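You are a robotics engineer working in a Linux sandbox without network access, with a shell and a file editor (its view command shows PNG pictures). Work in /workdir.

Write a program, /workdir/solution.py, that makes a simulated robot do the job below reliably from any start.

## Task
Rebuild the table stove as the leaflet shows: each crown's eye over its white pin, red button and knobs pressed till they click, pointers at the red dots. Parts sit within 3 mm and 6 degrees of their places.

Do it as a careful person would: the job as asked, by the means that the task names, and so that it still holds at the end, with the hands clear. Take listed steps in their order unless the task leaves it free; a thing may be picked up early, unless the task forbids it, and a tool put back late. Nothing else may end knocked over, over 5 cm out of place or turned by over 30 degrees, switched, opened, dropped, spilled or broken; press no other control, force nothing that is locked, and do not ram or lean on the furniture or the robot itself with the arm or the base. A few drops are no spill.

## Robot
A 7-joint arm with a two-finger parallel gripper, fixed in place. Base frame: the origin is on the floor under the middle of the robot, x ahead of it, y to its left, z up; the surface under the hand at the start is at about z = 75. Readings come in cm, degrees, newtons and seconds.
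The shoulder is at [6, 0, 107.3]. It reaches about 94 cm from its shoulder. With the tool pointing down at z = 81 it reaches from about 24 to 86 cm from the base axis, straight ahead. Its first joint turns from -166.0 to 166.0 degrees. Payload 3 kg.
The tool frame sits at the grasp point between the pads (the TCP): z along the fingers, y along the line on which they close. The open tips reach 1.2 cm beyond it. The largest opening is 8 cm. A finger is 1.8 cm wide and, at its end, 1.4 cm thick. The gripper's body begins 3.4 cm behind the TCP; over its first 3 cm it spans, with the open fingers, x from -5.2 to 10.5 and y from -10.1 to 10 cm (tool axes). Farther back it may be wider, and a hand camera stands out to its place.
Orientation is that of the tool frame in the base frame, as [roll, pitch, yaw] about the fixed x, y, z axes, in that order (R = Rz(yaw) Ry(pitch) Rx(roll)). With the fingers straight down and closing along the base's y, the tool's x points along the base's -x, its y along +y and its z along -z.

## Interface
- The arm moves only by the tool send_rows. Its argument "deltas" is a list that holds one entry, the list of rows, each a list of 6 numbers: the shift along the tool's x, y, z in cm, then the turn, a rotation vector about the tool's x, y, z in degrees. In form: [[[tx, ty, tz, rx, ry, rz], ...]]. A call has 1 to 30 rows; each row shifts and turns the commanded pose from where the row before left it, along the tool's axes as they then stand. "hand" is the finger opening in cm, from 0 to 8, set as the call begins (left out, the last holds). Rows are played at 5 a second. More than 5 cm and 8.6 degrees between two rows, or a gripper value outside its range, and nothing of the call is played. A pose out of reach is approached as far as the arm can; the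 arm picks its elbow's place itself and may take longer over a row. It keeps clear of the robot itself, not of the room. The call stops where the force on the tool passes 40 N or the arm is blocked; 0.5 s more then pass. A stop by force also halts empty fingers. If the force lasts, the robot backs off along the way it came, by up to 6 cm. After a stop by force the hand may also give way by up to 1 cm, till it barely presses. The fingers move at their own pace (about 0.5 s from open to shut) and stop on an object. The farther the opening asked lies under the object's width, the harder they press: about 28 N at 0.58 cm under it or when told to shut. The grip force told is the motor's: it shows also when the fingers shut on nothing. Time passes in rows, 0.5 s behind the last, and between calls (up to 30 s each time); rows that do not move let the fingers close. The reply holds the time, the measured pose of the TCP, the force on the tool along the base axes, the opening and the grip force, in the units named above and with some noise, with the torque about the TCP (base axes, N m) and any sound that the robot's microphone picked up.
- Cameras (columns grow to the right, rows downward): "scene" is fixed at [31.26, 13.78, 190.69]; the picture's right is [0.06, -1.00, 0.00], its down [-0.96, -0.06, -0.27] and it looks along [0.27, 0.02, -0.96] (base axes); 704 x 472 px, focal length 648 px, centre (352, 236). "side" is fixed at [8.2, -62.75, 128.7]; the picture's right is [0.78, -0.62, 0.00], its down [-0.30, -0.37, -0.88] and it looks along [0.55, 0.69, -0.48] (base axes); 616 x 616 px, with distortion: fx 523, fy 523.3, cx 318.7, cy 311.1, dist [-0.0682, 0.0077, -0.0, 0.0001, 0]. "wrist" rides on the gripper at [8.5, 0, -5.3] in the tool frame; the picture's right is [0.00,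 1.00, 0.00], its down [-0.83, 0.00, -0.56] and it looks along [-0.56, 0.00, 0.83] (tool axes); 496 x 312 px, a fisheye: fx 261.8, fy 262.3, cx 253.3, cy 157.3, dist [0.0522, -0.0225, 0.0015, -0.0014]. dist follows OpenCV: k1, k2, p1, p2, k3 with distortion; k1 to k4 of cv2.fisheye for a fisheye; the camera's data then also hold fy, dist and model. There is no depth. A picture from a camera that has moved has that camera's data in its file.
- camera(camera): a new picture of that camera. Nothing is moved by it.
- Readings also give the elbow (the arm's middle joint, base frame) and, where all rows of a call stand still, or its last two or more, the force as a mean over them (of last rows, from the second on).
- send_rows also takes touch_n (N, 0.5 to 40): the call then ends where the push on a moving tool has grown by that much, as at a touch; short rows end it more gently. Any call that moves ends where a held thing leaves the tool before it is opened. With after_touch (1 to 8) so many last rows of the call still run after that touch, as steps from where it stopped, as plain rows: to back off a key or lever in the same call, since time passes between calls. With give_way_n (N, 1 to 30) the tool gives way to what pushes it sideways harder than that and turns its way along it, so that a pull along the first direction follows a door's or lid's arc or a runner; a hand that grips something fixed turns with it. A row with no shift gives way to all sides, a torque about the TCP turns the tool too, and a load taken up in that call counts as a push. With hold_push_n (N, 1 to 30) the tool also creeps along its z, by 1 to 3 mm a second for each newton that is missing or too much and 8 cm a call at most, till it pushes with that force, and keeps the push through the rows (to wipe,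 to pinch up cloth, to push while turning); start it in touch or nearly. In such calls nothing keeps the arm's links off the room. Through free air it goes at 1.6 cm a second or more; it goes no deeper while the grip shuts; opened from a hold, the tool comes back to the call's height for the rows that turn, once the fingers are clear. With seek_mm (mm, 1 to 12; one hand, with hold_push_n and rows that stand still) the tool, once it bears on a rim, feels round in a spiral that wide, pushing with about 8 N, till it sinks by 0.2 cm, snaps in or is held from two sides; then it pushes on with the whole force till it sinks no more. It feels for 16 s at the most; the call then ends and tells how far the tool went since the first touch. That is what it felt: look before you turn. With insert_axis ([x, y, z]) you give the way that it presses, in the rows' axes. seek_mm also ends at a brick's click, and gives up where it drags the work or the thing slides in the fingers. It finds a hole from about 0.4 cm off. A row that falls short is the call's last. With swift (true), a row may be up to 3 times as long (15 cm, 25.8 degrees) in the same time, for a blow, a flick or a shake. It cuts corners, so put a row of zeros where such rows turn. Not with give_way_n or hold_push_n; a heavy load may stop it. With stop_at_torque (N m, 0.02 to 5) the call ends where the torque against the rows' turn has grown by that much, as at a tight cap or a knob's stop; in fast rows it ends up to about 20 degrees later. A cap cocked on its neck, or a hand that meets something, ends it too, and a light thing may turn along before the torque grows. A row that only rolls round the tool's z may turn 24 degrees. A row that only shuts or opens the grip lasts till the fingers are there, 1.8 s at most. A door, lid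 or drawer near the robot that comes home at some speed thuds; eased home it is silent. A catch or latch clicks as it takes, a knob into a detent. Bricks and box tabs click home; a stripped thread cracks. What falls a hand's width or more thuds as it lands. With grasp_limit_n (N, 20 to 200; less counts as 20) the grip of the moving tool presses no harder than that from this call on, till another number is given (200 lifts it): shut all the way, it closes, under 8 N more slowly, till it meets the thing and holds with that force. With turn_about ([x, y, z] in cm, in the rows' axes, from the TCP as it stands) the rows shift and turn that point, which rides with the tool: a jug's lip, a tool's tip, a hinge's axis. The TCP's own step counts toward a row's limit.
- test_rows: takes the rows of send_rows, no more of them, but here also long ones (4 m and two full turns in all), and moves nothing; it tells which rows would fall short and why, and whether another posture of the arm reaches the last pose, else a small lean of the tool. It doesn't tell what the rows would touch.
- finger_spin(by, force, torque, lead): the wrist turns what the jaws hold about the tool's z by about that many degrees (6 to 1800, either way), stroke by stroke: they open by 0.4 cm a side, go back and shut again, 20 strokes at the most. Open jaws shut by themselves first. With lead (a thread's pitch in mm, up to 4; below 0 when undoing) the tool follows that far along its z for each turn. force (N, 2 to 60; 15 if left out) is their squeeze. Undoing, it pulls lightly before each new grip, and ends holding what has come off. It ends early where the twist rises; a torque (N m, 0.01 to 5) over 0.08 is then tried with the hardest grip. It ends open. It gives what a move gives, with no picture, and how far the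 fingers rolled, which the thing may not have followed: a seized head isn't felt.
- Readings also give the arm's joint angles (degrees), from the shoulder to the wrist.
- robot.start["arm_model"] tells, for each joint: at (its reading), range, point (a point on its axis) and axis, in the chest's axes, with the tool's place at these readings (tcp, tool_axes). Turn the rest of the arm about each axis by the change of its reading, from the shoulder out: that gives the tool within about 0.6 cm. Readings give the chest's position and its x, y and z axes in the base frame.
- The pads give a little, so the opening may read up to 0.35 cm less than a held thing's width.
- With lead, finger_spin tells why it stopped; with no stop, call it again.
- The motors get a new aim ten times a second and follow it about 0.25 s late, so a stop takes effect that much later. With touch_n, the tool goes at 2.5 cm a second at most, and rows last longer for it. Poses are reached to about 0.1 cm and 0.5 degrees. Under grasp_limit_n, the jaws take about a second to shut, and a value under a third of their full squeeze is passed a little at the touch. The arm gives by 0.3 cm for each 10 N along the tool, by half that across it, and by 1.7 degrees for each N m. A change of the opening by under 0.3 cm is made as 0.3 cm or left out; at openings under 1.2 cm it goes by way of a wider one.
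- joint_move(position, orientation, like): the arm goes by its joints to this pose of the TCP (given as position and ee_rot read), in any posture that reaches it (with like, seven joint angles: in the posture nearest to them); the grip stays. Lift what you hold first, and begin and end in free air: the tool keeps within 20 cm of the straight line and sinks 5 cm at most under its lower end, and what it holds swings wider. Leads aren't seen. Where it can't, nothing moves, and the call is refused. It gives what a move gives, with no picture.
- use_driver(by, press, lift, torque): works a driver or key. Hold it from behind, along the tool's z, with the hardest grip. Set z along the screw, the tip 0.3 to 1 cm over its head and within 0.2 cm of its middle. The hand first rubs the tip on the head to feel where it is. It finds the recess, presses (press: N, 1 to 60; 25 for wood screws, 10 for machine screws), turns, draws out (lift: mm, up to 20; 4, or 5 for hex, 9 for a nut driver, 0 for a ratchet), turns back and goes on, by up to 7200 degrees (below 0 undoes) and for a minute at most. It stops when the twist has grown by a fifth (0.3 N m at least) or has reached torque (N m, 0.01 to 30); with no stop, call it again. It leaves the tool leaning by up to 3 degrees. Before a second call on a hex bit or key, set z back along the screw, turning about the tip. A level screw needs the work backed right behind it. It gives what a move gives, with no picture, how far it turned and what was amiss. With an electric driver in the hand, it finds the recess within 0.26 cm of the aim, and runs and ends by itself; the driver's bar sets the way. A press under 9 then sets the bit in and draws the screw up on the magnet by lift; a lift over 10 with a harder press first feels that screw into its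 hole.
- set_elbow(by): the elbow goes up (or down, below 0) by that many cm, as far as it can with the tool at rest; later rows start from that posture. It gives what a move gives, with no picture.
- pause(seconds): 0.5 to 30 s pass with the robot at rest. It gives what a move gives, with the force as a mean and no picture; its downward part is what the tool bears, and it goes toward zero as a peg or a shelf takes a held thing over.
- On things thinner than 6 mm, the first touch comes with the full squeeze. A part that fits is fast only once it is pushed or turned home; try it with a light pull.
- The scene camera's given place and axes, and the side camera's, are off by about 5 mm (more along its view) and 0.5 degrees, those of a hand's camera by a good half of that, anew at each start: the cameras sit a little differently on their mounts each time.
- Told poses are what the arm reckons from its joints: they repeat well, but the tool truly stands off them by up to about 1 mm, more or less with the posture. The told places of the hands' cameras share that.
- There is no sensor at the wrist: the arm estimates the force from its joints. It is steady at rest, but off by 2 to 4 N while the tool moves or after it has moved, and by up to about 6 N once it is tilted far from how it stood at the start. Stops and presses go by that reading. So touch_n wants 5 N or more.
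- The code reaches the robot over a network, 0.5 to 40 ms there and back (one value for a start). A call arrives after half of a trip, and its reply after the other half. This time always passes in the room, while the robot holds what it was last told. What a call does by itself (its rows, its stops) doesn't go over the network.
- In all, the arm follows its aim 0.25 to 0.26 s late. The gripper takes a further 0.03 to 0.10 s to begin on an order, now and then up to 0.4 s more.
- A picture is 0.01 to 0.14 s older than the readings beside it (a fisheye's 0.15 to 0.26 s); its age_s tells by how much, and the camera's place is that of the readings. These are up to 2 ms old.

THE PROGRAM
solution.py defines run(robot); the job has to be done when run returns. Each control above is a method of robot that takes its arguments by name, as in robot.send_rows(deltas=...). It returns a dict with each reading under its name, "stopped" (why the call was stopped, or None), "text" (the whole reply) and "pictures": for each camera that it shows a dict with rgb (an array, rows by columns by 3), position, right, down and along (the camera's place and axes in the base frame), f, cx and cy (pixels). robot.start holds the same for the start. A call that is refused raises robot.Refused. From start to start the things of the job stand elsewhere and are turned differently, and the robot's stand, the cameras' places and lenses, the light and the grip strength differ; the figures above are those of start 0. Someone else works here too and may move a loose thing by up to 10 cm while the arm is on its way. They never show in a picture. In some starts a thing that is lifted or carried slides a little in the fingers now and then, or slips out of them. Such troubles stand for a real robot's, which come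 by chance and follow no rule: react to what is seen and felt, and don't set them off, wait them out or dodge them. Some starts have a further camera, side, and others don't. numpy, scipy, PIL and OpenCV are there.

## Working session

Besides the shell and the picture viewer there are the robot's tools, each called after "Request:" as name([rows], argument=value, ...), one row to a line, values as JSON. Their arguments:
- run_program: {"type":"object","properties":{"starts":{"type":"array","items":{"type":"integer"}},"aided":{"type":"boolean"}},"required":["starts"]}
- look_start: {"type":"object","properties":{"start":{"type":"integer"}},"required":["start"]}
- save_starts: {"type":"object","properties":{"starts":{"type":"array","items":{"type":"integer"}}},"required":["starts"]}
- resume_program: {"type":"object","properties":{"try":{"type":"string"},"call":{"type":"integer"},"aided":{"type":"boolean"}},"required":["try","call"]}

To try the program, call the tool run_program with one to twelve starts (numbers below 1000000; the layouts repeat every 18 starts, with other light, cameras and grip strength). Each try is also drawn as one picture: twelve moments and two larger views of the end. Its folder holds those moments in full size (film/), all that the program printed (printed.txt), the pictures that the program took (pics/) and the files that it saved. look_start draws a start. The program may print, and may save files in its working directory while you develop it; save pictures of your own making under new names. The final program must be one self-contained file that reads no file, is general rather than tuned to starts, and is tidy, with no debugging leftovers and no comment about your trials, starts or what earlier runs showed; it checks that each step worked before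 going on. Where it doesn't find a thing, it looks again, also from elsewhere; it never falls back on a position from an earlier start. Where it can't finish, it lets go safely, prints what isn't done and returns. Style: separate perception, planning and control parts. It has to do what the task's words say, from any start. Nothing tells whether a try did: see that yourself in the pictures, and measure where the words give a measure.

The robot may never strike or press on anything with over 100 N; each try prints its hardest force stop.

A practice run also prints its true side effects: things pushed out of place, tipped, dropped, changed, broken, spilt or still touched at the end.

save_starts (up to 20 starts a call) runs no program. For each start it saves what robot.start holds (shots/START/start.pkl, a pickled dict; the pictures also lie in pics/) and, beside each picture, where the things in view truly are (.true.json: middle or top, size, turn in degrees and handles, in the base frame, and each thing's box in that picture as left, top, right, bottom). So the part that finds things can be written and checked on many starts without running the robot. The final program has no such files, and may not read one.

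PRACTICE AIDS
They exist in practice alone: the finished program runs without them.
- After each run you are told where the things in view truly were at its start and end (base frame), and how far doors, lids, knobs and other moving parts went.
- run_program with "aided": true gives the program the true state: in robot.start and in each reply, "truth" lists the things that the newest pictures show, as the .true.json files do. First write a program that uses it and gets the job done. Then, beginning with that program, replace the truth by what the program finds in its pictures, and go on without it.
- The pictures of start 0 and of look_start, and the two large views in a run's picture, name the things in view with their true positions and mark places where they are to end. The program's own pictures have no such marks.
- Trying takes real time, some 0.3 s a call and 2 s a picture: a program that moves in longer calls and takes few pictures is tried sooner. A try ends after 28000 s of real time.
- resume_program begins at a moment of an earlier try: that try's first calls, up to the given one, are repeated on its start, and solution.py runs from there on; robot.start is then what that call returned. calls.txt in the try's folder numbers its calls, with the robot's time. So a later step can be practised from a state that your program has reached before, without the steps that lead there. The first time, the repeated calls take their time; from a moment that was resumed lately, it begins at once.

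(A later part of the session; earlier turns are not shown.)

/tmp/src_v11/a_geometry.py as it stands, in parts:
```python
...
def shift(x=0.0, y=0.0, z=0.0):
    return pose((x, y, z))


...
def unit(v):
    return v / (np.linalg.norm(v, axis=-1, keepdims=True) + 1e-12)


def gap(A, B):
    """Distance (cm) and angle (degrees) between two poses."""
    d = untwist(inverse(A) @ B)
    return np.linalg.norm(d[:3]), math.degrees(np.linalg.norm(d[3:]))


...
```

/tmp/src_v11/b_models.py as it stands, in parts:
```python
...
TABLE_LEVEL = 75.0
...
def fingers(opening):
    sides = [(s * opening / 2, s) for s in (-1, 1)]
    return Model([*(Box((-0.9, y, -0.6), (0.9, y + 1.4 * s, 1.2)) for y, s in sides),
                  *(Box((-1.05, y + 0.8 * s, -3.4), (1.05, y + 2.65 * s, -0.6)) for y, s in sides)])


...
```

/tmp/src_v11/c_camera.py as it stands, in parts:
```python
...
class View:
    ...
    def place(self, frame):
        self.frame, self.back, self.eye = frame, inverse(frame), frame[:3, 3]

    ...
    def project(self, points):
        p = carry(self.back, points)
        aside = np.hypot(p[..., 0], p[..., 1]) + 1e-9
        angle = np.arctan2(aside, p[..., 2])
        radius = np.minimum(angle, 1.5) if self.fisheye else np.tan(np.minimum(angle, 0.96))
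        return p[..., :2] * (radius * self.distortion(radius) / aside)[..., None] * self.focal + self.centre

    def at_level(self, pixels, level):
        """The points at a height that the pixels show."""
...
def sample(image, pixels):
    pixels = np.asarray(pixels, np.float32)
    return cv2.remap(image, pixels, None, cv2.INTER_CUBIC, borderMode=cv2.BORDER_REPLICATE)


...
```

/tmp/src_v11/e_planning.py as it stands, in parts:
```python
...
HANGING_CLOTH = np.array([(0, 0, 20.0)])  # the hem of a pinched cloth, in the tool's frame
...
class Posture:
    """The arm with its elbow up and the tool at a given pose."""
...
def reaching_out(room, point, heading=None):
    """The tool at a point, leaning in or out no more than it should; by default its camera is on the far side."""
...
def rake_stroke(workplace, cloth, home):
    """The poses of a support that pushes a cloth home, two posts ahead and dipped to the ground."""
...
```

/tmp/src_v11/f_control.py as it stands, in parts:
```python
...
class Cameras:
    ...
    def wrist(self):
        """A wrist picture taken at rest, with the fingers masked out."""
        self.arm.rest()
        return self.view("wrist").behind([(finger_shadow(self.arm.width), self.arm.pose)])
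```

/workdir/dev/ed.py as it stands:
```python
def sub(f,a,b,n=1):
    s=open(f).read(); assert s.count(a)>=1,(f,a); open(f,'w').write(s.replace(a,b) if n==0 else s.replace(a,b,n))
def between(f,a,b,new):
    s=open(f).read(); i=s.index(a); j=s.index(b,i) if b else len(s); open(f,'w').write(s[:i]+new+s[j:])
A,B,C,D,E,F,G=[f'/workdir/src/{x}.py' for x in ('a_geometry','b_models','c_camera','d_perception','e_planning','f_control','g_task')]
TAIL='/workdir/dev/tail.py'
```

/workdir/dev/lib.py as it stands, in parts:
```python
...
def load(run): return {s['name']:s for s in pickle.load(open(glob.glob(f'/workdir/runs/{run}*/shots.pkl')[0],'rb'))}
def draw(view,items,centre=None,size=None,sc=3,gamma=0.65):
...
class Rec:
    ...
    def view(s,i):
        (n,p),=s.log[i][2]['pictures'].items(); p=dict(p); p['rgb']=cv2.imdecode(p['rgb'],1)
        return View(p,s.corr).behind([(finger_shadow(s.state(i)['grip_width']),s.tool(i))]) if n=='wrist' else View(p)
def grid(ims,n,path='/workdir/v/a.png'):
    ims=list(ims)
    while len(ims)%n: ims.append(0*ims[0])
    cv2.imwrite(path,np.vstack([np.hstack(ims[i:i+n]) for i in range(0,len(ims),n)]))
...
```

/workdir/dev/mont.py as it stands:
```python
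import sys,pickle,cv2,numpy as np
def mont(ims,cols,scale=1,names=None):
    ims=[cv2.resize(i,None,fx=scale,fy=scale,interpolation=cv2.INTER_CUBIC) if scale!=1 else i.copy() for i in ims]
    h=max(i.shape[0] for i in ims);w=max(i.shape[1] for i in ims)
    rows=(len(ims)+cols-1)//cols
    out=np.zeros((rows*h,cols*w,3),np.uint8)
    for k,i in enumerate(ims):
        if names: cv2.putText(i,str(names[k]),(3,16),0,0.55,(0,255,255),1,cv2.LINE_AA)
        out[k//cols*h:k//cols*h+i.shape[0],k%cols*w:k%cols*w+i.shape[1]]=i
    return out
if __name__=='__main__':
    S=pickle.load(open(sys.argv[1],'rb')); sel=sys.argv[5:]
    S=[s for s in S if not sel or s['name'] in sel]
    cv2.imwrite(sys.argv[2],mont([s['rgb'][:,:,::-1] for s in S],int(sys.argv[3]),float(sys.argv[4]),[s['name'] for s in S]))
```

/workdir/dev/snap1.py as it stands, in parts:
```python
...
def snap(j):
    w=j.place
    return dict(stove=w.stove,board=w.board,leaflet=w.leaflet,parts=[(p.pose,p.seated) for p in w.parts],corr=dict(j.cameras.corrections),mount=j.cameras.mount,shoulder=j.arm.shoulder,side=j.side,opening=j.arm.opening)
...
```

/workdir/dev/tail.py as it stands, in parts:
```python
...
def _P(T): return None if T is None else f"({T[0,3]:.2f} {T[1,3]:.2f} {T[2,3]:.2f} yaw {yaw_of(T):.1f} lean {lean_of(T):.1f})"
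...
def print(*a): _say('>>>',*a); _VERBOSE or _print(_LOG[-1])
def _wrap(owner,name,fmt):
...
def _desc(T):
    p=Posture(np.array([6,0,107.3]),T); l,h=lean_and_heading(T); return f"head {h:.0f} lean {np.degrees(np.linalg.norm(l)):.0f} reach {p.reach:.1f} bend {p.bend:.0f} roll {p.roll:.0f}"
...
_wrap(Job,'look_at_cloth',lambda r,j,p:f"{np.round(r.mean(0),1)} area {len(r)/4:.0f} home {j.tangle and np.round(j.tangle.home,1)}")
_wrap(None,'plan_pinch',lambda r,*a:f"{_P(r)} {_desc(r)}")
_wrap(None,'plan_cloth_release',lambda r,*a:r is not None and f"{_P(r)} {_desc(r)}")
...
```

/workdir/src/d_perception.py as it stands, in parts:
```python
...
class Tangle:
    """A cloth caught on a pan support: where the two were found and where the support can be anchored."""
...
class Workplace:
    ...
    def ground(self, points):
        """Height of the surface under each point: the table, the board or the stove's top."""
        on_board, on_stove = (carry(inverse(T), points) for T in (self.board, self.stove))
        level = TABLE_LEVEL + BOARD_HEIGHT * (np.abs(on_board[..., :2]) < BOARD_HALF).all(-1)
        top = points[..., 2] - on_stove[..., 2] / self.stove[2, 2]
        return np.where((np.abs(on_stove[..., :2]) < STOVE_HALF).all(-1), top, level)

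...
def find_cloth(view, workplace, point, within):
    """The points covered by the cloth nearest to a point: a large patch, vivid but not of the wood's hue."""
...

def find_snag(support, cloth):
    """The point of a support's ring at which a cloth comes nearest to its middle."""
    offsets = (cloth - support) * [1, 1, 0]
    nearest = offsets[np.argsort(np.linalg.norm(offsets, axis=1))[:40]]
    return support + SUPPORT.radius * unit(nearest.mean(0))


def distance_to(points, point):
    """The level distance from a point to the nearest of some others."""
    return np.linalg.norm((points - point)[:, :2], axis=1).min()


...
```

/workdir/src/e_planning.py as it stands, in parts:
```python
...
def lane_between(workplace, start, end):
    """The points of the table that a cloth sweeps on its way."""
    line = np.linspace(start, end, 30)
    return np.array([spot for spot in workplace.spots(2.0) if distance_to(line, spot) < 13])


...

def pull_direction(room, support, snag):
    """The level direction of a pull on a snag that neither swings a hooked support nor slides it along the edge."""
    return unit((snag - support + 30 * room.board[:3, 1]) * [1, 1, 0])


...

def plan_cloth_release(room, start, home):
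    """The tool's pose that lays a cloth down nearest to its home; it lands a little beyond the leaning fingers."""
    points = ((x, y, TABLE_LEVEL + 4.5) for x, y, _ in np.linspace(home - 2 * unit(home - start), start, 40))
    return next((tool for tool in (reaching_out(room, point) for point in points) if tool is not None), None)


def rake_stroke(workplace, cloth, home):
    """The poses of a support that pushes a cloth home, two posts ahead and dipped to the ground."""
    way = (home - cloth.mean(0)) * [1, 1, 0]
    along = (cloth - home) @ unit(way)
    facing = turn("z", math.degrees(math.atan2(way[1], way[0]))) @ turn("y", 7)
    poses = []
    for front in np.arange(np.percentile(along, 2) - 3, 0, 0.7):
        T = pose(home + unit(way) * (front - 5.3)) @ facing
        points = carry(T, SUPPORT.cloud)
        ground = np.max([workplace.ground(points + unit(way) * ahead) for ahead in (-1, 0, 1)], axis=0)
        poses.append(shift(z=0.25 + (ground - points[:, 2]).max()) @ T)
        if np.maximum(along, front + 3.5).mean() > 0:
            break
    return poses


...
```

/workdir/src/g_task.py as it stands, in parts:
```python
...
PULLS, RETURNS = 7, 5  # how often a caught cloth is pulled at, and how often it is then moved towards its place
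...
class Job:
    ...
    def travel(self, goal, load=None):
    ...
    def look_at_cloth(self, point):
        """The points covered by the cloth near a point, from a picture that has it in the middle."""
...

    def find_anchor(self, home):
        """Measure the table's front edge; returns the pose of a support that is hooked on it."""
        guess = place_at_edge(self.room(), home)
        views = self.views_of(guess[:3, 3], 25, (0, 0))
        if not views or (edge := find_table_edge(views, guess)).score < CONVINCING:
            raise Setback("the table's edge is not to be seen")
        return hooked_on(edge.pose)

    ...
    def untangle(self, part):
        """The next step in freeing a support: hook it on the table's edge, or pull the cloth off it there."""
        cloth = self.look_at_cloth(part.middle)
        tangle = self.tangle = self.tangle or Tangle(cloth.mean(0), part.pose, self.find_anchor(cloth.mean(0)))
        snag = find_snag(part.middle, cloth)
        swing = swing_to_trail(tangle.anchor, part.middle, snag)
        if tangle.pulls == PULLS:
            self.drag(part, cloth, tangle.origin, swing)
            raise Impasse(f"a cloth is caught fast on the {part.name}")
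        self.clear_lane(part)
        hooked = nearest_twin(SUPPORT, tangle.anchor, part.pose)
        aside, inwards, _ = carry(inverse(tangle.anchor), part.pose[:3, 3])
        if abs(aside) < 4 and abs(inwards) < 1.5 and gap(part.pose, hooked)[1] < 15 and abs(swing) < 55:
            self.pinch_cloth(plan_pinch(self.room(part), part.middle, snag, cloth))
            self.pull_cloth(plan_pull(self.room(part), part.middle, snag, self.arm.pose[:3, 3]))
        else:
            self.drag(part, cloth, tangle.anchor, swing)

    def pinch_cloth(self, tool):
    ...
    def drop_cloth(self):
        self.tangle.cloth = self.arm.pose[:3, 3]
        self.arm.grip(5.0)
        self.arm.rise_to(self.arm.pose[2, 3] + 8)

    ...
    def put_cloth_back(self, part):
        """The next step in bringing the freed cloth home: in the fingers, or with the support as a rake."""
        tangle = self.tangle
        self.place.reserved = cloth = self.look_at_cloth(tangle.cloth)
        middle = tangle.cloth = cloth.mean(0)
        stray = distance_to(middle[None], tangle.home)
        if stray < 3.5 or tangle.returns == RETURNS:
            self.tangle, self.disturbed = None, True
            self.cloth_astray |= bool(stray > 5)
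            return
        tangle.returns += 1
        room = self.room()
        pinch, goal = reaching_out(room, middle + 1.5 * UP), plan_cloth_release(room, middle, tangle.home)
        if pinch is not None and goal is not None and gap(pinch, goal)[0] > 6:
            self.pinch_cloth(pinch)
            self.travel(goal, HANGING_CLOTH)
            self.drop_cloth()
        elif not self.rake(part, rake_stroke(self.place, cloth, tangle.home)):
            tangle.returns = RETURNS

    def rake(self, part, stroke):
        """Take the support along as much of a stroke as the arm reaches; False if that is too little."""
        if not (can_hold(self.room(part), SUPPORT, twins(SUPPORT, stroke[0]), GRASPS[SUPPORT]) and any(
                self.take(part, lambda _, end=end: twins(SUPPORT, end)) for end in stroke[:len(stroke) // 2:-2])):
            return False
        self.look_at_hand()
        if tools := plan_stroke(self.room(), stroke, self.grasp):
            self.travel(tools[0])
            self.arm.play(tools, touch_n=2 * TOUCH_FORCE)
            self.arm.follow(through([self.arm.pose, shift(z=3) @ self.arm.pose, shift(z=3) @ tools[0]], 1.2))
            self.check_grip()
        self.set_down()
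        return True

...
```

View /workdir/v/a.png

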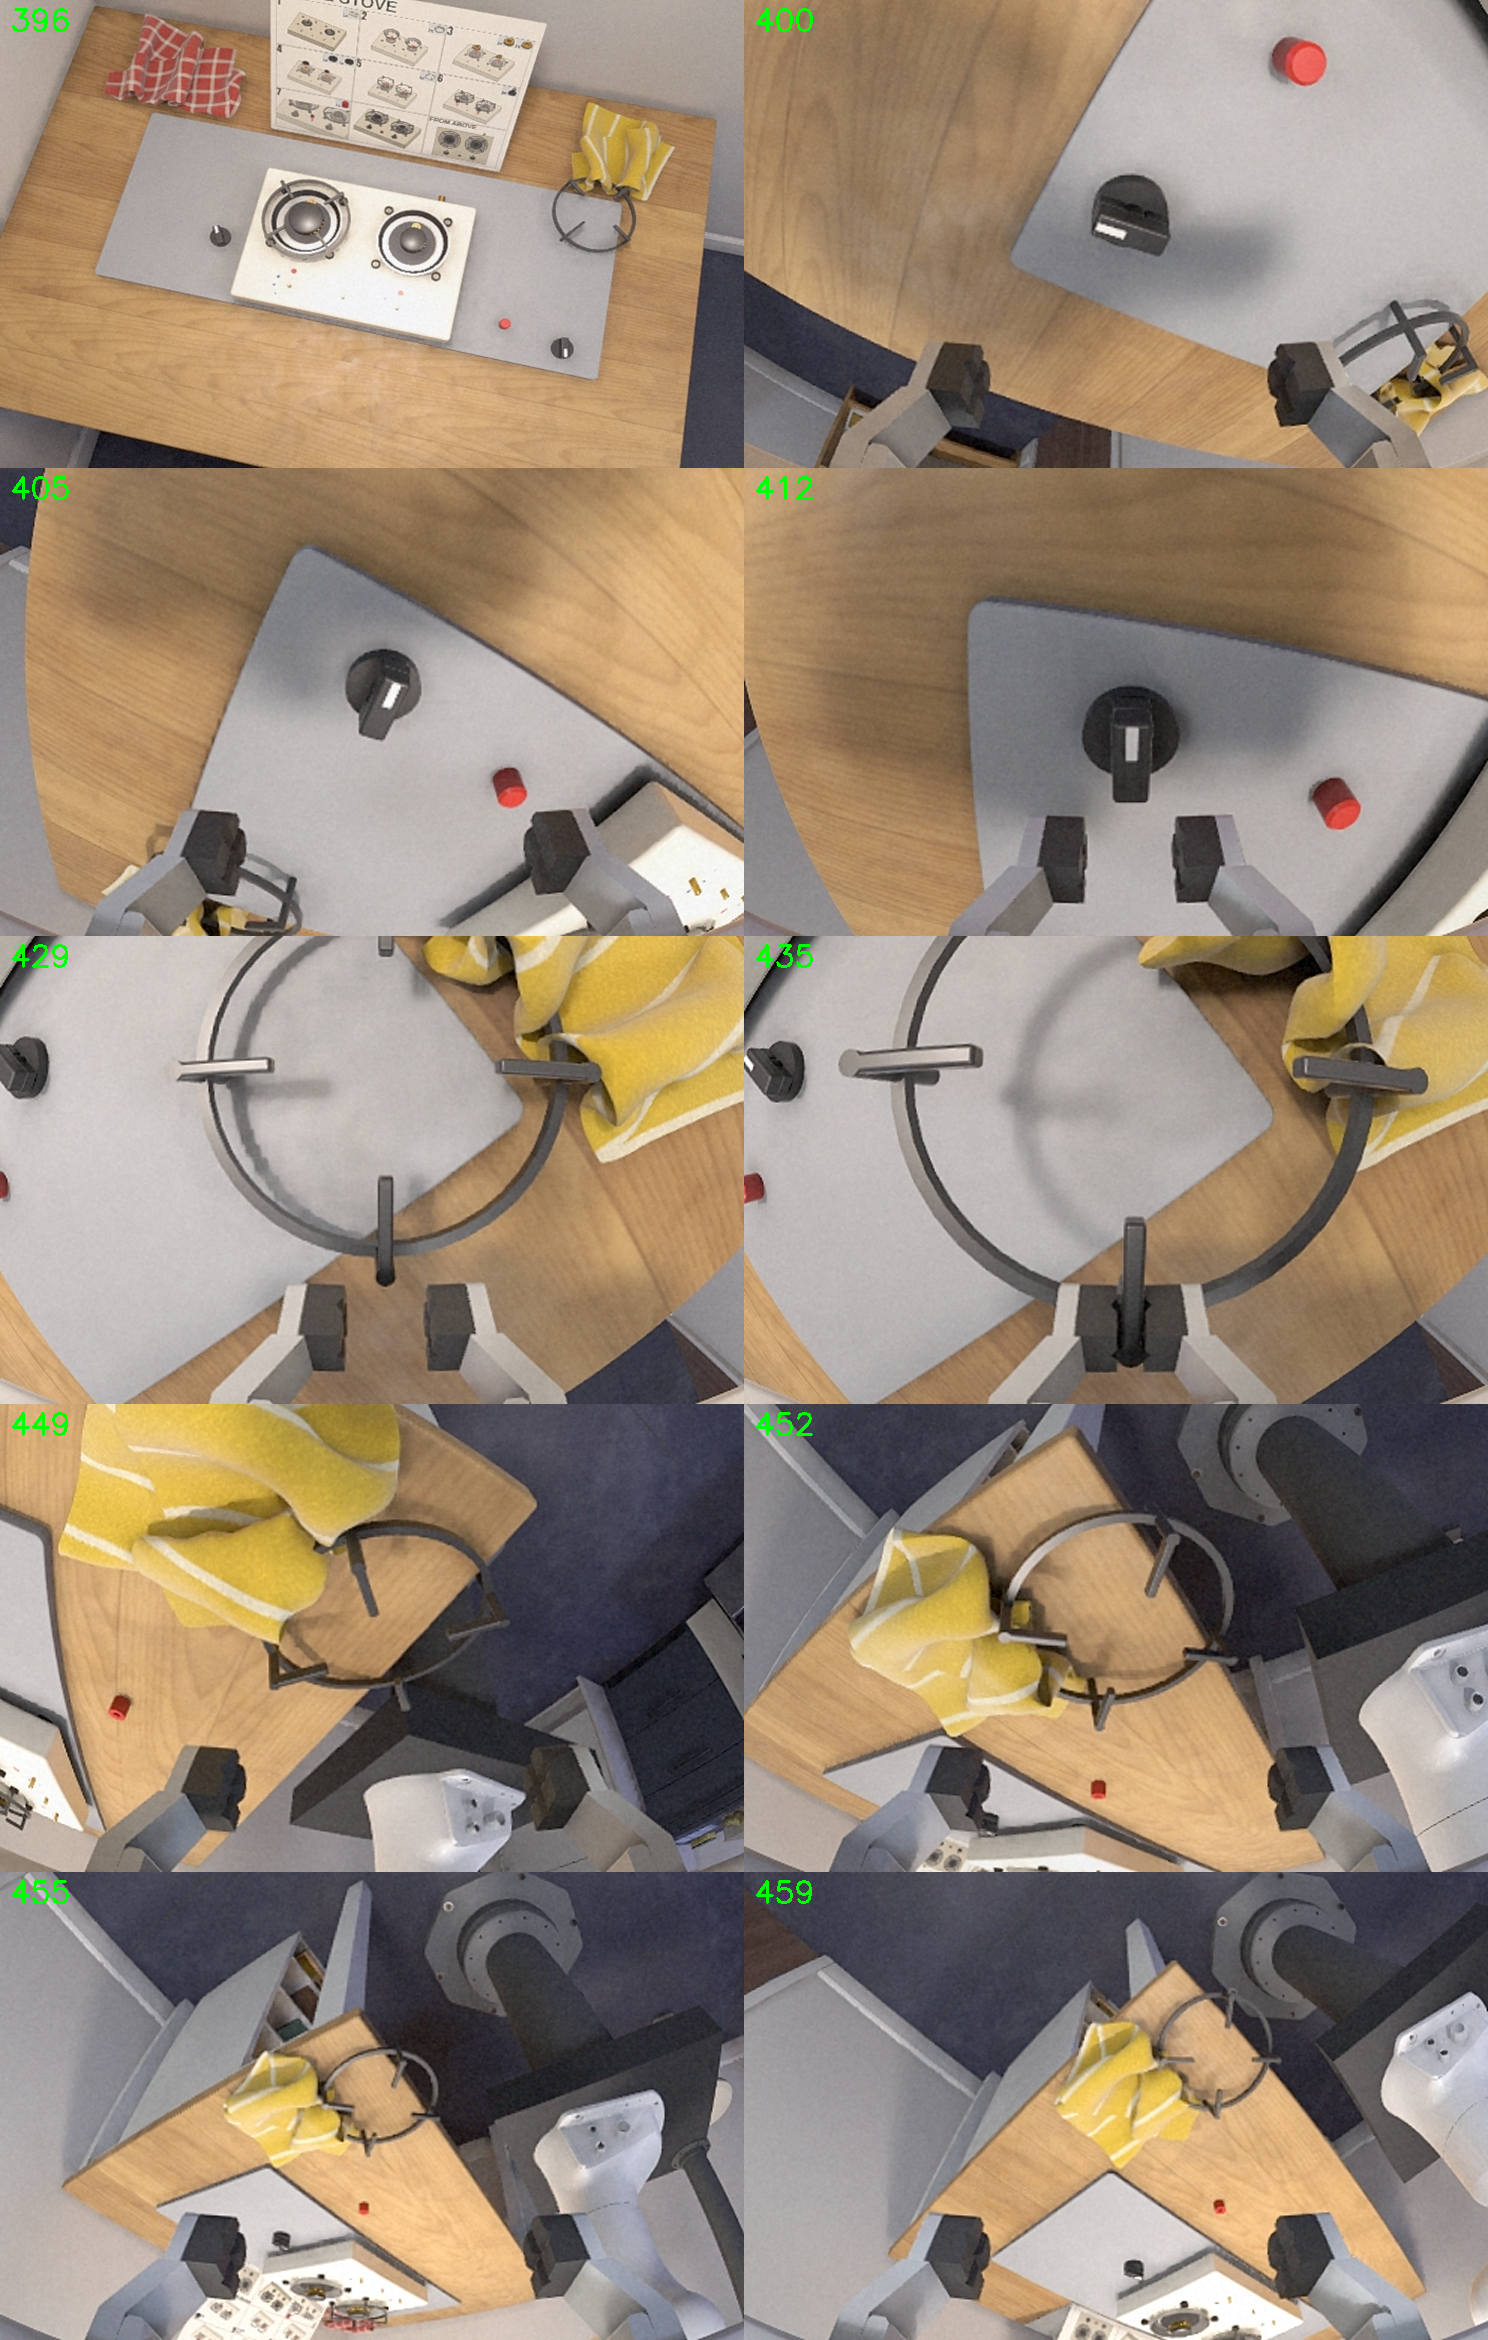

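```bash
cd /workdir; export OMP_NUM_THREADS=1 OPENBLAS_NUM_THREADS=1; python - <<'E'
exec(open('dev/ed.py').read())
sub(E,'''distance_to(line, spot) < 13])''','''distance_to(line, spot) < 19])''')
sub(E,'''"""The points of the table that a cloth sweeps on its way."""''','''"""The points of the table that a cloth may sweep on its way."""''')
sub(D,'''def find_snag(''','''def find_heap(cloth, views, workplace):
    """A cloth's points at the heights at which two pictures agree, each repeated as often as it is heaped high."""
    pixels = views[0].project(cloth)
    rays = views[0].at_level(pixels, TABLE_LEVEL + np.arange(0.25, 8, 0.25)[:, None, None])
    first, second = (sample(np.log(cv2.GaussianBlur(view.rgb, (0, 0), 0.8) + 10), view.project(rays)) for view in views)
    near = np.float32(np.linalg.norm(cloth[:, None] - cloth, axis=2) < 2)
    near /= near.sum(1, keepdims=True)
    misfit = (near @ (first - second) ** 2 - (near @ (first - second)) ** 2).sum(2)
    points = rays[misfit.argmin(0), np.arange(len(cloth))]
    return np.repeat(points, np.ceil(np.maximum(points[:, 2] - workplace.ground(points), 0.1) / 0.5).astype(int), axis=0)


def find_snag(''')
between(E,'def plan_cloth_release','def rake_stroke','''def plan_cloth_pickup(room, heap):
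    """The tool's pose that pinches a cloth as near to its middle as the arm reaches."""
    points = np.linspace(heap.mean(0), heap.mean(0) + 6 * unit((room.shoulder - heap.mean(0)) * [1, 1, 0]), 7)
    return first_in_reach(room, [point for point in points if distance_to(heap, point) < 2], TABLE_LEVEL + 3.2)


def plan_cloth_release(room, start, home):
    """The tool's pose that lays a cloth down nearest to its home; it lands beyond the leaning fingers."""
    aim = home + 3.5 * unit((room.shoulder - home) * [1, 1, 0])
    return first_in_reach(room, np.linspace(aim, start, 40), TABLE_LEVEL + 4.5)


''')
sub(E,'''def pull_direction(''','''def first_in_reach(room, points, level):
    """The tool at a level over the first of the points that it reaches."""
    tools = (reaching_out(room, (x, y, level)) for x, y, _ in points)
    return next((tool for tool in tools if tool is not None), None)


def pull_direction(''')
sub(G,'''    def find_anchor(self, home):''','''    def gauge_heap(self, cloth):
        """Points spread through the bulk of the cloth just looked at, from two pictures side by side."""
        views = [self.cameras.wrist()]
        self.travel(min((self.arm.pose @ shift(y=y) for y in (-12, 12)),
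                        key=lambda tool: Posture(self.arm.shoulder, tool).reach))
        return find_heap(cloth, [*views, self.cameras.wrist()], self.place)

    def find_anchor(self, home):''')
sub(G,'''        tangle = self.tangle = self.tangle or Tangle(cloth.mean(0), part.pose, self.find_anchor(cloth.mean(0)))
        snag = find_snag(part.middle, cloth)
''','''        if self.tangle is None:
            home = self.gauge_heap(cloth).mean(0)
            self.tangle = Tangle(home, part.pose, self.find_anchor(home))
        tangle, snag = self.tangle, find_snag(part.middle, cloth)
''')
between(G,'''        self.place.reserved = cloth = self.look_at_cloth(tangle.cloth)''','''    def rake(self''','''        self.place.reserved = cloth = self.look_at_cloth(tangle.cloth)
        heap = self.gauge_heap(cloth)
        middle = tangle.cloth = heap.mean(0)
        stray = distance_to(middle[None], tangle.home)
        if stray < 3.2 or tangle.returns == RETURNS:
            self.tangle, self.disturbed = None, True
            self.cloth_astray |= bool(stray > 5)
            return
        tangle.returns += 1
        room = self.room()
        pinch, goal = plan_cloth_pickup(room, heap), plan_cloth_release(room, middle, tangle.home)
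        in_reach = pinch is not None and goal is not None
        if not (in_reach and gap(pinch, goal)[0] > 8) and self.rake(part, rake_stroke(self.place, heap, tangle.home)):
            return
        if in_reach:
            self.pinch_cloth(pinch)
            self.travel(goal, HANGING_CLOTH)
            self.drop_cloth()
        else:
            tangle.returns = RETURNS

''')
sub(TAIL,'''_wrap(None,'plan_pinch',''','''_wrap(Job,'gauge_heap',lambda r,j,c:f"{np.round(r.mean(0),1)} outline {np.round(c.mean(0),1)} volume {len(r)/8:.0f}")
_wrap(None,'plan_cloth_pickup',lambda r,*a:r is not None and f"{_P(r)} {_desc(r)}")
_wrap(None,'hole_seen',lambda r,T,v:f"{r:.2f} {_P(T)} {len(v)}v")
_wrap(None,'plan_pinch',''')
E
cat > dev/t105.py <<'E'
exec(open('dev/lib.py').read())
ims=[]
for run,a,b in [('065_start127',455,459),('065_start127',455,452)]:
    r=Rec(run); snap=pickle.load(open(r.dir+'/snap.pkl','rb')); s=snap[max(k for k in snap if k<=a)]; r.corr=s['corr']['wrist']
    w=Workplace(); w.stove,w.board,w.leaflet=s['stove'],s['board'],s['leaflet']
    for p,(T,se) in zip(w.parts,s['parts']): p.pose,p.seated=T,se
    views=[r.view(a),r.view(b)]
    cloth=find_cloth(views[0],w,np.array([40,-28,76.]),35); t=time.time(); heap=find_heap(cloth,views,w)
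    print(cloth.mean(0),heap.mean(0),len(cloth),len(heap),time.time()-t,np.linalg.norm(views[0].eye-views[1].eye))
    for v in views:
        im=draw(v,[],cloth.mean(0),130,sc=4); ims.append(im.copy()); o=np.round(v.project(cloth.mean(0))-65)
        for p in np.unique(heap,axis=0):
            q=(v.project(p)-o+0.5)*4; col=cv2.applyColorMap(np.uint8([[(p[2]-75)*32]]),cv2.COLORMAP_JET)[0,0].tolist(); cv2.circle(im,(int(q[0]),int(q[1])),2,col,-1)
        ims.append(im)
grid(ims,4)
E
python dev/t105.py
```

```text
[ 39.26196465 -29.34178713  76.67261251] [ 37.18220137 -29.98666151  77.92965233] 842 3998 0.07172846794128418 14.592831432891709
[ 39.26196465 -29.34178713  76.67261251] [ 37.14647798 -29.68947694  78.12838376] 842 3768 0.056479692459106445 23.72661125869896
```

View /workdir/v/a.png

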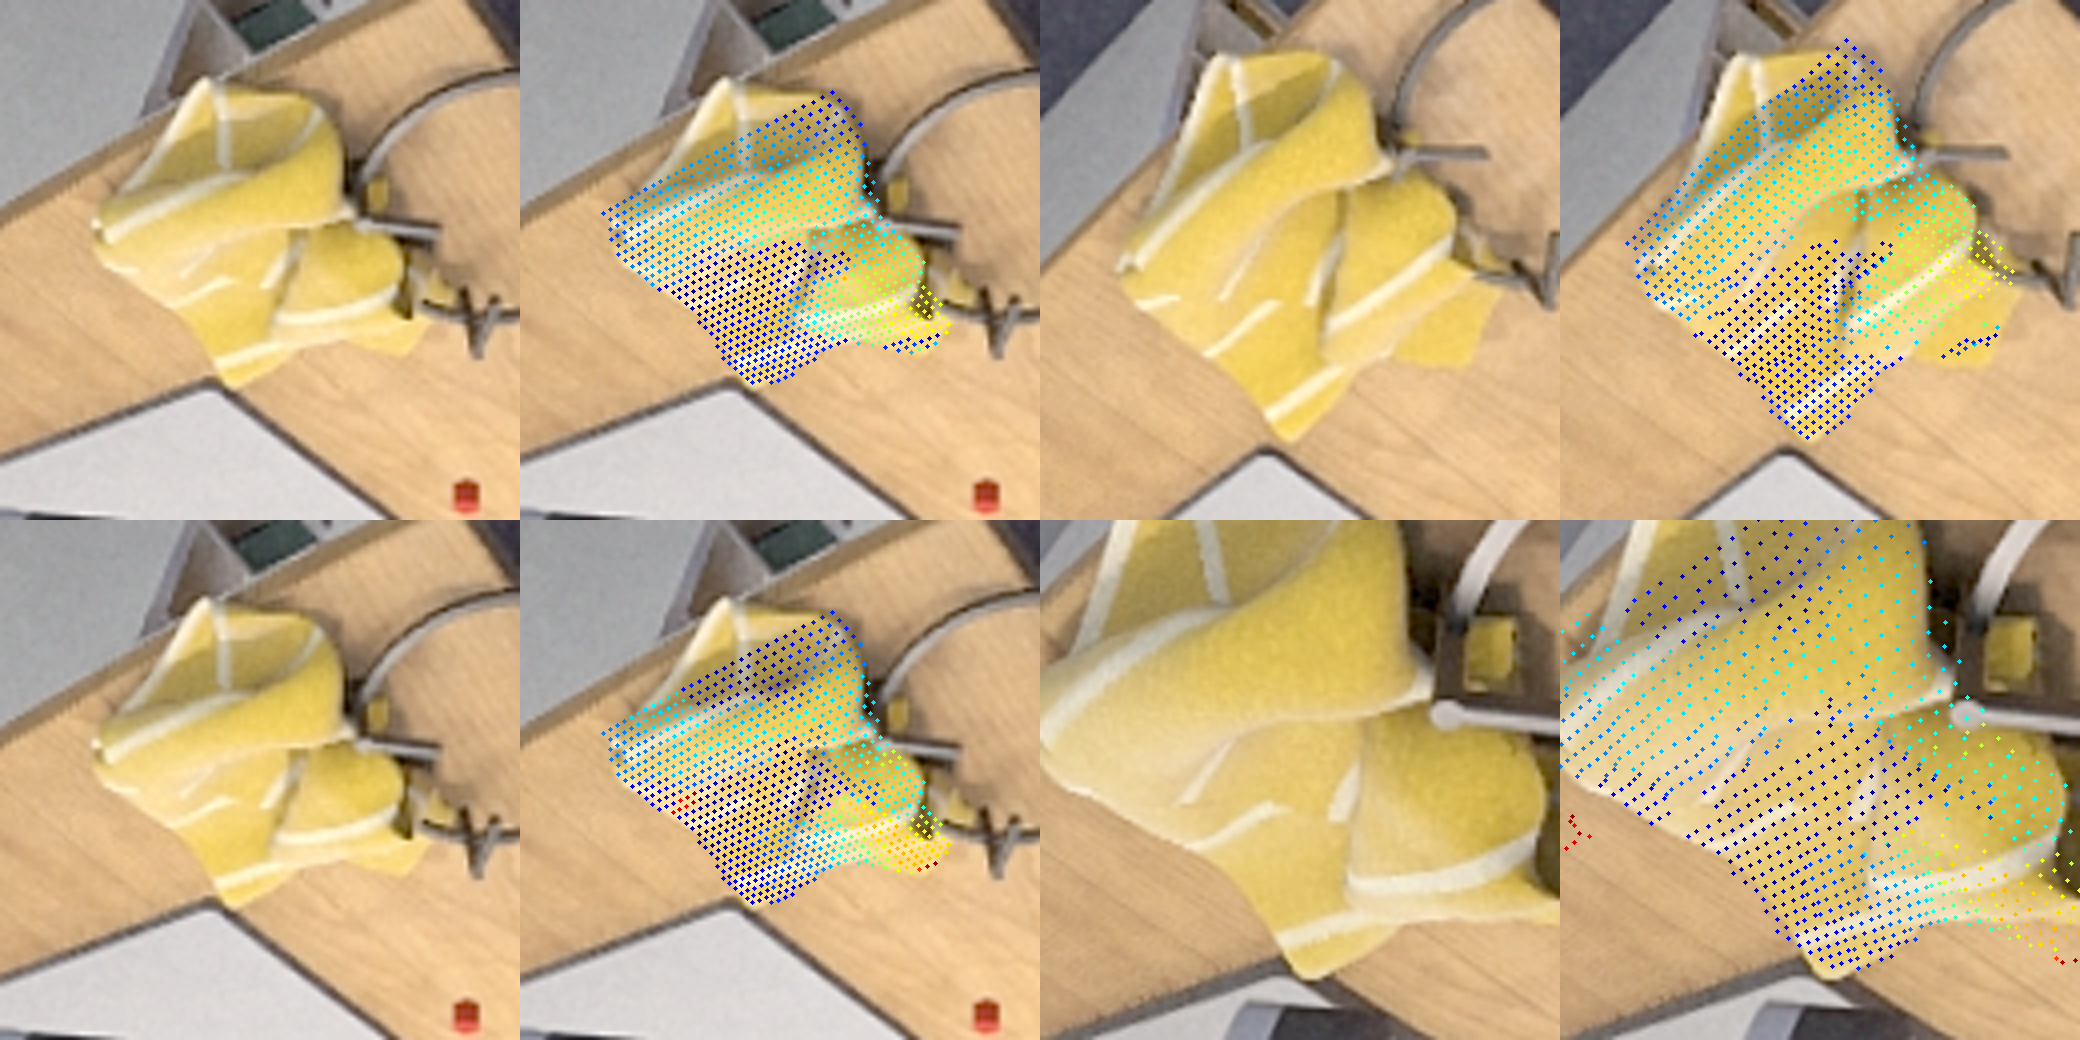

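```bash
cd /workdir; python - <<'E'
exec(open('dev/ed.py').read())
sub(D,'''    return np.repeat(points, np.ceil(np.maximum(points[:, 2] - workplace.ground(points), 0.1) / 0.5).astype(int), axis=0)
''','''    heights = np.maximum(points[:, 2] - workplace.ground(points), 0)
    return np.repeat(points, np.round(2 + 2 * heights).astype(int), axis=0)
''')
sub(D,'''"""A cloth's points at the heights at which two pictures agree, each repeated as often as it is heaped high."""''','''"""A cloth's points at the heights at which two pictures agree, repeated the more the higher they lie."""''')
E
cat build.sh; cat dev/x5.py; cat dev/mk.py; ./build.sh dev; rm -rf /tmp/src_v12; cp -r src /tmp/src_v12; df -h /workdir | tail -1
```

```text
#!/bin/bash
cd /workdir
python - "$@" <<'P'
import glob,sys
parts=[open(f).read().strip('\n') for f in sorted(glob.glob('src/*.py'))]
if len(sys.argv)>1: parts.append(open('dev/tail.py').read())
open('solution.py','w').write('\n\n\n'.join(parts)+'\n')
P
python -c "
import time;t=time.time()
import solution;print('import',round(time.time()-t,1))"

def _run(robot):
    j=_job(robot); j.get_bearings=lambda:None
    try:
        j.rebuild(); j.park()
    except (Setback,Impasse) as e: print(e); j.let_go()
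    print(j.undone())
# usage: mk.py exp.py run@call [run@call ...] ; builds a dev solution.py which resumes with injected state
import sys,pickle,base64,glob,os,subprocess,numpy as np
os.chdir('/workdir'); snaps=[]
for a in sys.argv[2:]:
    run,call=a.split('@'); f=f'dev/snap/{run}.pkl'
    if not os.path.exists(f): f=f'runs/{run}/snap.pkl'
    S=pickle.load(open(f,'rb')); k=max(c for c in S if c<=int(call)); s=dict(S[k])
    log=pickle.load(open(f'runs/{run}/rec.pkl','rb')); i=int(call)
    while 'position' not in log[i][2]: i-=1
    s['at']=log[i][2]['position']; s['name']=a
    if os.path.exists(f'dev/snap/{run}.extra.pkl'): s.update(pickle.load(open(f'dev/snap/{run}.extra.pkl','rb')))
    snaps.append(s)
subprocess.run(['./build.sh','dev'],stdout=subprocess.DEVNULL)
open('solution.py','a').write(f'''
import base64
_STATES=pickle.loads(base64.b64decode({base64.b64encode(pickle.dumps(snaps))!r}))
def _job(robot):
    s=min(_STATES,key=lambda s:np.linalg.norm(np.array(s['at'])-robot.start['position'])); _print('state',s['name'])
    a=Arm.__new__(Arm); a.robot=robot; a.state=robot.start; a.shoulder=s['shoulder']; a.opening=robot.start['grip_width']; a.clicks=0
    c=Cameras.__new__(Cameras); c.robot=robot; c.arm=a; c.mount=s['mount']; c.corrections=s['corr']
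    A0,C0,V0=Arm,Cameras,View; g=globals(); g['Arm']=lambda r:a; g['Cameras']=lambda r,x:c; g['View']=lambda p:None
    class R: start={{'pictures':{{'scene':None}}}}
    j=Job(R); g['Arm'],g['Cameras'],g['View']=A0,C0,V0
    w=j.place; w.stove,w.board,w.leaflet=s['stove'],s['board'],s['leaflet']; j.side=s['side']; j.s=s
    for p,(T,seated) in zip(w.parts,s['parts']): p.pose,p.seated=T,seated
    return j
def _tr(robot,tag,cam='scene'):
    r=robot.camera(camera=cam)
    _print(f"#{{len(_R[0].log)-1}}",tag,[(t['name'][:6],t['centre'],t.get('yaw'),t.get('tilt')) for t in r.get('truth',[]) if any(x in t['name'] for x in ('napkin','towel','support','board')) and t['centre'][2]<83.9 and not (t['name'][0]=='r' and abs(t['centre'][1]+28.6)<1)])
'''+open(sys.argv[1]).read())
import 0.6
/dev/vda        252G  7.2G   74G   9% /
```

Request:
run_program(starts=[145,146,150,151,159])

```text
start 145: the program ran to its end; ended at 1273 s after 806 calls; force stops 0; side effects: none; picture: runs/066_start145/film.png
truly, at the start (base frame, cm): cream table stove middle [62.7, 21.0, 80.0], turned -90.0 degrees; steel drip ring middle [56.5, 56.0, 76.9], turned -90.0 degrees; large brass crown middle [77.4, 44.4, 77.2], turned -115.0 degrees; large black burner lid middle [68.2, 44.6, 76.9], turned -90.0 degrees; round pan support middle [73.5, 56.2, 78.5], turned -100.0 degrees; steel drip ring middle [54.5, -20.1, 76.9], turned 172.0 degrees; small brass crown middle [77.4, -2.3, 77.2], turned -65.0 degrees; small black burner lid middle [68.2, -2.6, 76.9], turned -90.0 degrees; round pan support middle [78.3, -17.0, 78.0], turned 7.0 degrees; black stove knob middle [60.5, 44.6, 77.4], turned -60.0 degrees; black stove knob middle [58.4, -10.0, 77.4], turned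 101.0 degrees; red spark button middle [55.4, -5.6, 77.1], turned -168.0 degrees; grey stove board middle [65.7, 21.0, 75.6], turned -90.0 degrees
truly, at the end (base frame, cm): cream table stove middle [62.7, 21.0, 80.0], turned -90.0 degrees; steel drip ring middle [65.1, 29.9, 82.4], turned -169.0 degrees; large brass crown middle [65.6, 29.8, 83.2], turned -91.0 degrees; large black burner lid middle [65.1, 29.8, 84.3], turned 128.0 degrees; round pan support middle [65.1, 29.9, 84.0], turned 0.0 degrees; steel drip ring middle [65.1, 12.2, 82.4], turned 142.0 degrees; small brass crown middle [65.6, 12.1, 83.2], turned -90.0 degrees; small black burner lid middle [65.0, 12.1, 84.3], turned -119.0 degrees; round pan support middle [65.1, 12.2, 84.0], turned 0.0 degrees; black stove knob middle [53.4, 29.8, 83.0], turned -91.0 degrees; black stove knob middle [53.4, 12.2, 83.0], turned -89.0 degrees; red spark button middle [53.4, 21.0, 82.6], turned -108.0 degrees
#311 t447 >>> The right pan support: it is no longer where it was.
#806 t1273 >>> The stove is rebuilt.

start 146: the program ran to its end; ended at 1136 s after 758 calls; force stops 0; side effects: none; picture: runs/066_start146/film.png
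truly, at the start (base frame, cm): cream table stove middle [67.7, 16.0, 80.0], turned -90.0 degrees; steel drip ring middle [61.5, 51.0, 76.9], turned -90.0 degrees; large brass crown middle [82.4, 39.4, 77.2], turned -115.0 degrees; large black burner lid middle [73.2, 39.6, 76.9], turned -90.0 degrees; round pan support middle [78.5, 51.2, 78.5], turned -100.0 degrees; steel drip ring middle [52.5, -18.4, 76.7], turned 143.0 degrees; small brass crown middle [81.7, -9.8, 77.2], turned 61.0 degrees; small black burner lid middle [73.2, -7.6, 76.9], turned -90.0 degrees; round pan support middle [83.8, -24.5, 78.0], turned 14.0 degrees; black stove knob middle [65.5, 39.6, 77.4], turned -60.0 degrees; black stove knob middle [65.5, -7.6, 77.4], turned -120.0 degrees; red spark button middle [63.9, -12.5, 77.1], turned 161.0 degrees
truly, at the end (base frame, cm): cream table stove middle [67.7, 16.0, 80.0], turned -90.0 degrees; steel drip ring middle [70.1, 24.7, 82.4], turned -153.0 degrees; large brass crown middle [70.6, 24.9, 83.2], turned -90.0 degrees; large black burner lid middle [70.1, 24.8, 84.3], turned -48.0 degrees; round pan support middle [70.2, 24.8, 84.0], turned 0.0 degrees; steel drip ring middle [70.1, 7.4, 82.4], turned 116.0 degrees; small brass crown middle [70.7, 7.1, 83.2], turned -90.0 degrees; small black burner lid middle [70.2, 7.1, 84.3], turned -73.0 degrees; round pan support middle [70.2, 7.2, 84.0], turned 0.0 degrees; black stove knob middle [58.4, 24.8, 83.0], turned -90.0 degrees; black stove knob middle [58.4, 7.2, 83.0], turned -90.0 degrees; red spark button middle [58.4, 16.0, 82.6], turned 24.0 degrees
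#80 t140 >>> The right drip ring: it slipped out of the fingers.
#758 t1136 >>> The stove is rebuilt.

start 150: the program ran to its end; ended at 726 s after 497 calls; force stops 0; side effects: none; picture: runs/066_start150/film.png
truly, at the start (base frame, cm): cream table stove middle [57.5, 10.8, 80.0], turned 92.0 degrees; steel drip ring middle [56.5, 46.0, 76.9], turned -90.0 degrees; large brass crown middle [77.4, 34.4, 77.2], turned -115.0 degrees; large black burner lid middle [68.2, 34.6, 76.9], turned -90.0 degrees; round pan support middle [73.5, 46.2, 78.5], turned -100.0 degrees; steel drip ring middle [54.1, -29.1, 76.9], turned -57.0 degrees; small brass crown middle [78.5, -15.2, 77.2], turned -2.0 degrees; small black burner lid middle [68.2, -12.6, 76.9], turned -90.0 degrees; round pan support middle [74.5, -28.9, 78.0], turned 169.0 degrees; black stove knob middle [60.5, 34.6, 77.4], turned -60.0 degrees; black stove knob middle [60.6, -14.9, 77.4], turned -31.0 degrees; red spark button middle [44.0, -15.3, 75.9], turned 120.0 degrees; grey stove board middle [65.7, 11.0, 75.6], turned -90.0 degrees
truly, at the end (base frame, cm): cream table stove middle [57.5, 10.8, 80.0], turned 92.0 degrees; steel drip ring middle [54.7, 19.5, 82.4], turned 172.0 degrees; large brass crown middle [54.9, 1.9, 83.2], turned 91.0 degrees; large black burner lid middle [55.4, 1.9, 84.3], turned -134.0 degrees; round pan support middle [54.8, 19.5, 84.0], turned 2.0 degrees; steel drip ring middle [55.3, 1.9, 82.4], turned -2.0 degrees; small brass crown middle [54.3, 19.4, 83.2], turned 91.0 degrees; small black burner lid middle [54.8, 19.5, 84.3], turned 141.0 degrees; round pan support middle [55.3, 2.0, 84.0], turned 2.0 degrees; black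 stove knob middle [66.5, 19.8, 83.0], turned 92.0 degrees; black stove knob middle [67.1, 2.3, 83.0], turned 92.0 degrees; red spark button middle [66.8, 11.1, 82.6], turned 44.0 degrees
#497 t726 >>> The stove is rebuilt.

start 151: the program ran to its end; ended at 1345 s after 846 calls; force stops 0; side effects: linen towel was pushed out of place; picture: runs/066_start151/film.png
truly, at the start (base frame, cm): cream table stove middle [55.6, 9.8, 79.5], turned -93.0 degrees; steel drip ring middle [56.5, 46.0, 76.9], turned -90.0 degrees; large brass crown middle [77.4, 34.4, 77.2], turned -115.0 degrees; large black burner lid middle [68.2, 34.6, 76.9], turned -90.0 degrees; round pan support middle [79.6, 50.6, 78.0], turned -122.0 degrees; steel drip ring middle [56.9, -25.7, 76.9], turned 89.0 degrees; small brass crown middle [77.4, -12.4, 77.2], turned -65.0 degrees; small black burner lid middle [68.2, -12.6, 76.9], turned -90.0 degrees; round pan support middle [75.3, -28.6, 78.0], turned -81.0 degrees; black stove knob middle [60.5, 34.6, 77.4], turned -60.0 degrees; black stove knob middle [49.7, -12.6, 77.4], turned 176.0 degrees; red spark button middle [47.5, -20.3, 75.9], turned 180.0 degrees
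truly, at the end (base frame, cm): cream table stove middle [55.5, 9.8, 79.5], turned -93.0 degrees; steel drip ring middle [58.1, 18.6, 82.1], turned -176.0 degrees; large brass crown middle [58.7, 18.4, 83.0], turned -93.0 degrees; large black burner lid middle [58.1, 18.3, 84.0], turned -147.0 degrees; round pan support middle [57.3, 0.9, 83.7], turned -3.0 degrees; steel drip ring middle [57.4, 0.9, 82.1], turned 162.0 degrees; small brass crown middle [57.9, 0.8, 83.0], turned -92.0 degrees; small black burner lid middle [57.3, 0.8, 84.0], turned -22.0 degrees; round pan support middle [58.0, 18.5, 83.7], turned 87.0 degrees; black stove knob middle [46.5, 19.0, 81.9], turned -93.0 degrees; black stove knob middle [45.7, 1.4, 81.9], turned -92.0 degrees; red spark button middle [46.1, 10.2, 81.5], turned -163.0 degrees; red tea towel middle [58.5, 17.5, 84.5], its own corners [[65.0, 13.2, 81.9], [68.6, 28.1, 79.7], [59.0, 30.1, 76.3], [58.3, 18.2, 84.9]], 26% lying open; grey stove board middle [65.7, 11.0, 75.6], turned -90.0 degrees; table stove leaflet middle [93.5, 11.0, 88.3], turned -90.0 degrees
#210 t322 >>> The small lid: it slipped out of the fingers.
#813 t1279 >>> The left drip ring: the stove is not to be seen.
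#822 t1297 >>> The left drip ring: the stove is not to be seen.
#830 t1313 >>> The left drip ring: the stove is not to be seen.
#838 t1328 >>> The left drip ring: the stove is not to be seen.
#846 t1345 >>> The left drip ring: the stove is not to be seen.
#846 t1345 >>> Stopped: too many attempts have failed.
#846 t1345 >>> Not done: the left drip ring is not on its seat; the large crown is not on its seat; the large lid is not on its seat; the left pan support is not on its seat.

start 159: the program ran to its end; ended at 1153 s after 745 calls; force stops 0; side effects: none; picture: runs/066_start159/film.png
truly, at the start (base frame, cm): cream table stove middle [62.7, 21.0, 80.0], turned -90.0 degrees; steel drip ring middle [56.5, 56.0, 76.9], turned -90.0 degrees; large brass crown middle [77.4, 44.4, 77.2], turned -115.0 degrees; large black burner lid middle [68.2, 44.6, 76.9], turned -90.0 degrees; round pan support middle [73.5, 56.2, 78.5], turned -100.0 degrees; steel drip ring middle [48.5, -18.9, 76.6], turned -17.0 degrees; small brass crown middle [77.4, -2.3, 77.2], turned -65.0 degrees; small black burner lid middle [68.2, -2.6, 76.9], turned -90.0 degrees; round pan support middle [77.9, -22.6, 78.0], turned -68.0 degrees; black stove knob middle [60.5, 44.6, 77.4], turned -60.0 degrees; black stove knob middle [61.5, -9.2, 77.4], turned 6.0 degrees; red spark button middle [53.5, -4.9, 77.1], turned -132.0 degrees; grey stove board middle [65.7, 21.0, 75.6], turned -90.0 degrees
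truly, at the end (base frame, cm): cream table stove middle [62.7, 21.0, 80.0], turned -90.0 degrees; steel drip ring middle [65.1, 29.9, 82.4], turned -160.0 degrees; large brass crown middle [65.7, 29.8, 83.2], turned -90.0 degrees; large black burner lid middle [65.0, 29.8, 84.3], turned 171.0 degrees; round pan support middle [65.0, 29.8, 84.0], turned 0.0 degrees; steel drip ring middle [65.1, 12.2, 82.4], turned -32.0 degrees; small brass crown middle [65.6, 12.2, 83.2], turned -90.0 degrees; small black burner lid middle [65.1, 12.2, 84.3], turned -177.0 degrees; round pan support middle [65.0, 12.3, 84.0], turned -90.0 degrees; black stove knob middle [53.4, 29.8, 83.0], turned -90.0 degrees; black stove knob middle [53.4, 12.2, 83.0], turned -91.0 degrees; red spark button middle [53.4, 21.0, 82.6], turned -113.0 degrees
#179 t268 >>> The large lid: it slipped out of the fingers.
#455 t702 >>> The right pan support: the fingers did not close on the cloth.
#745 t1153 >>> The stove is rebuilt.
```

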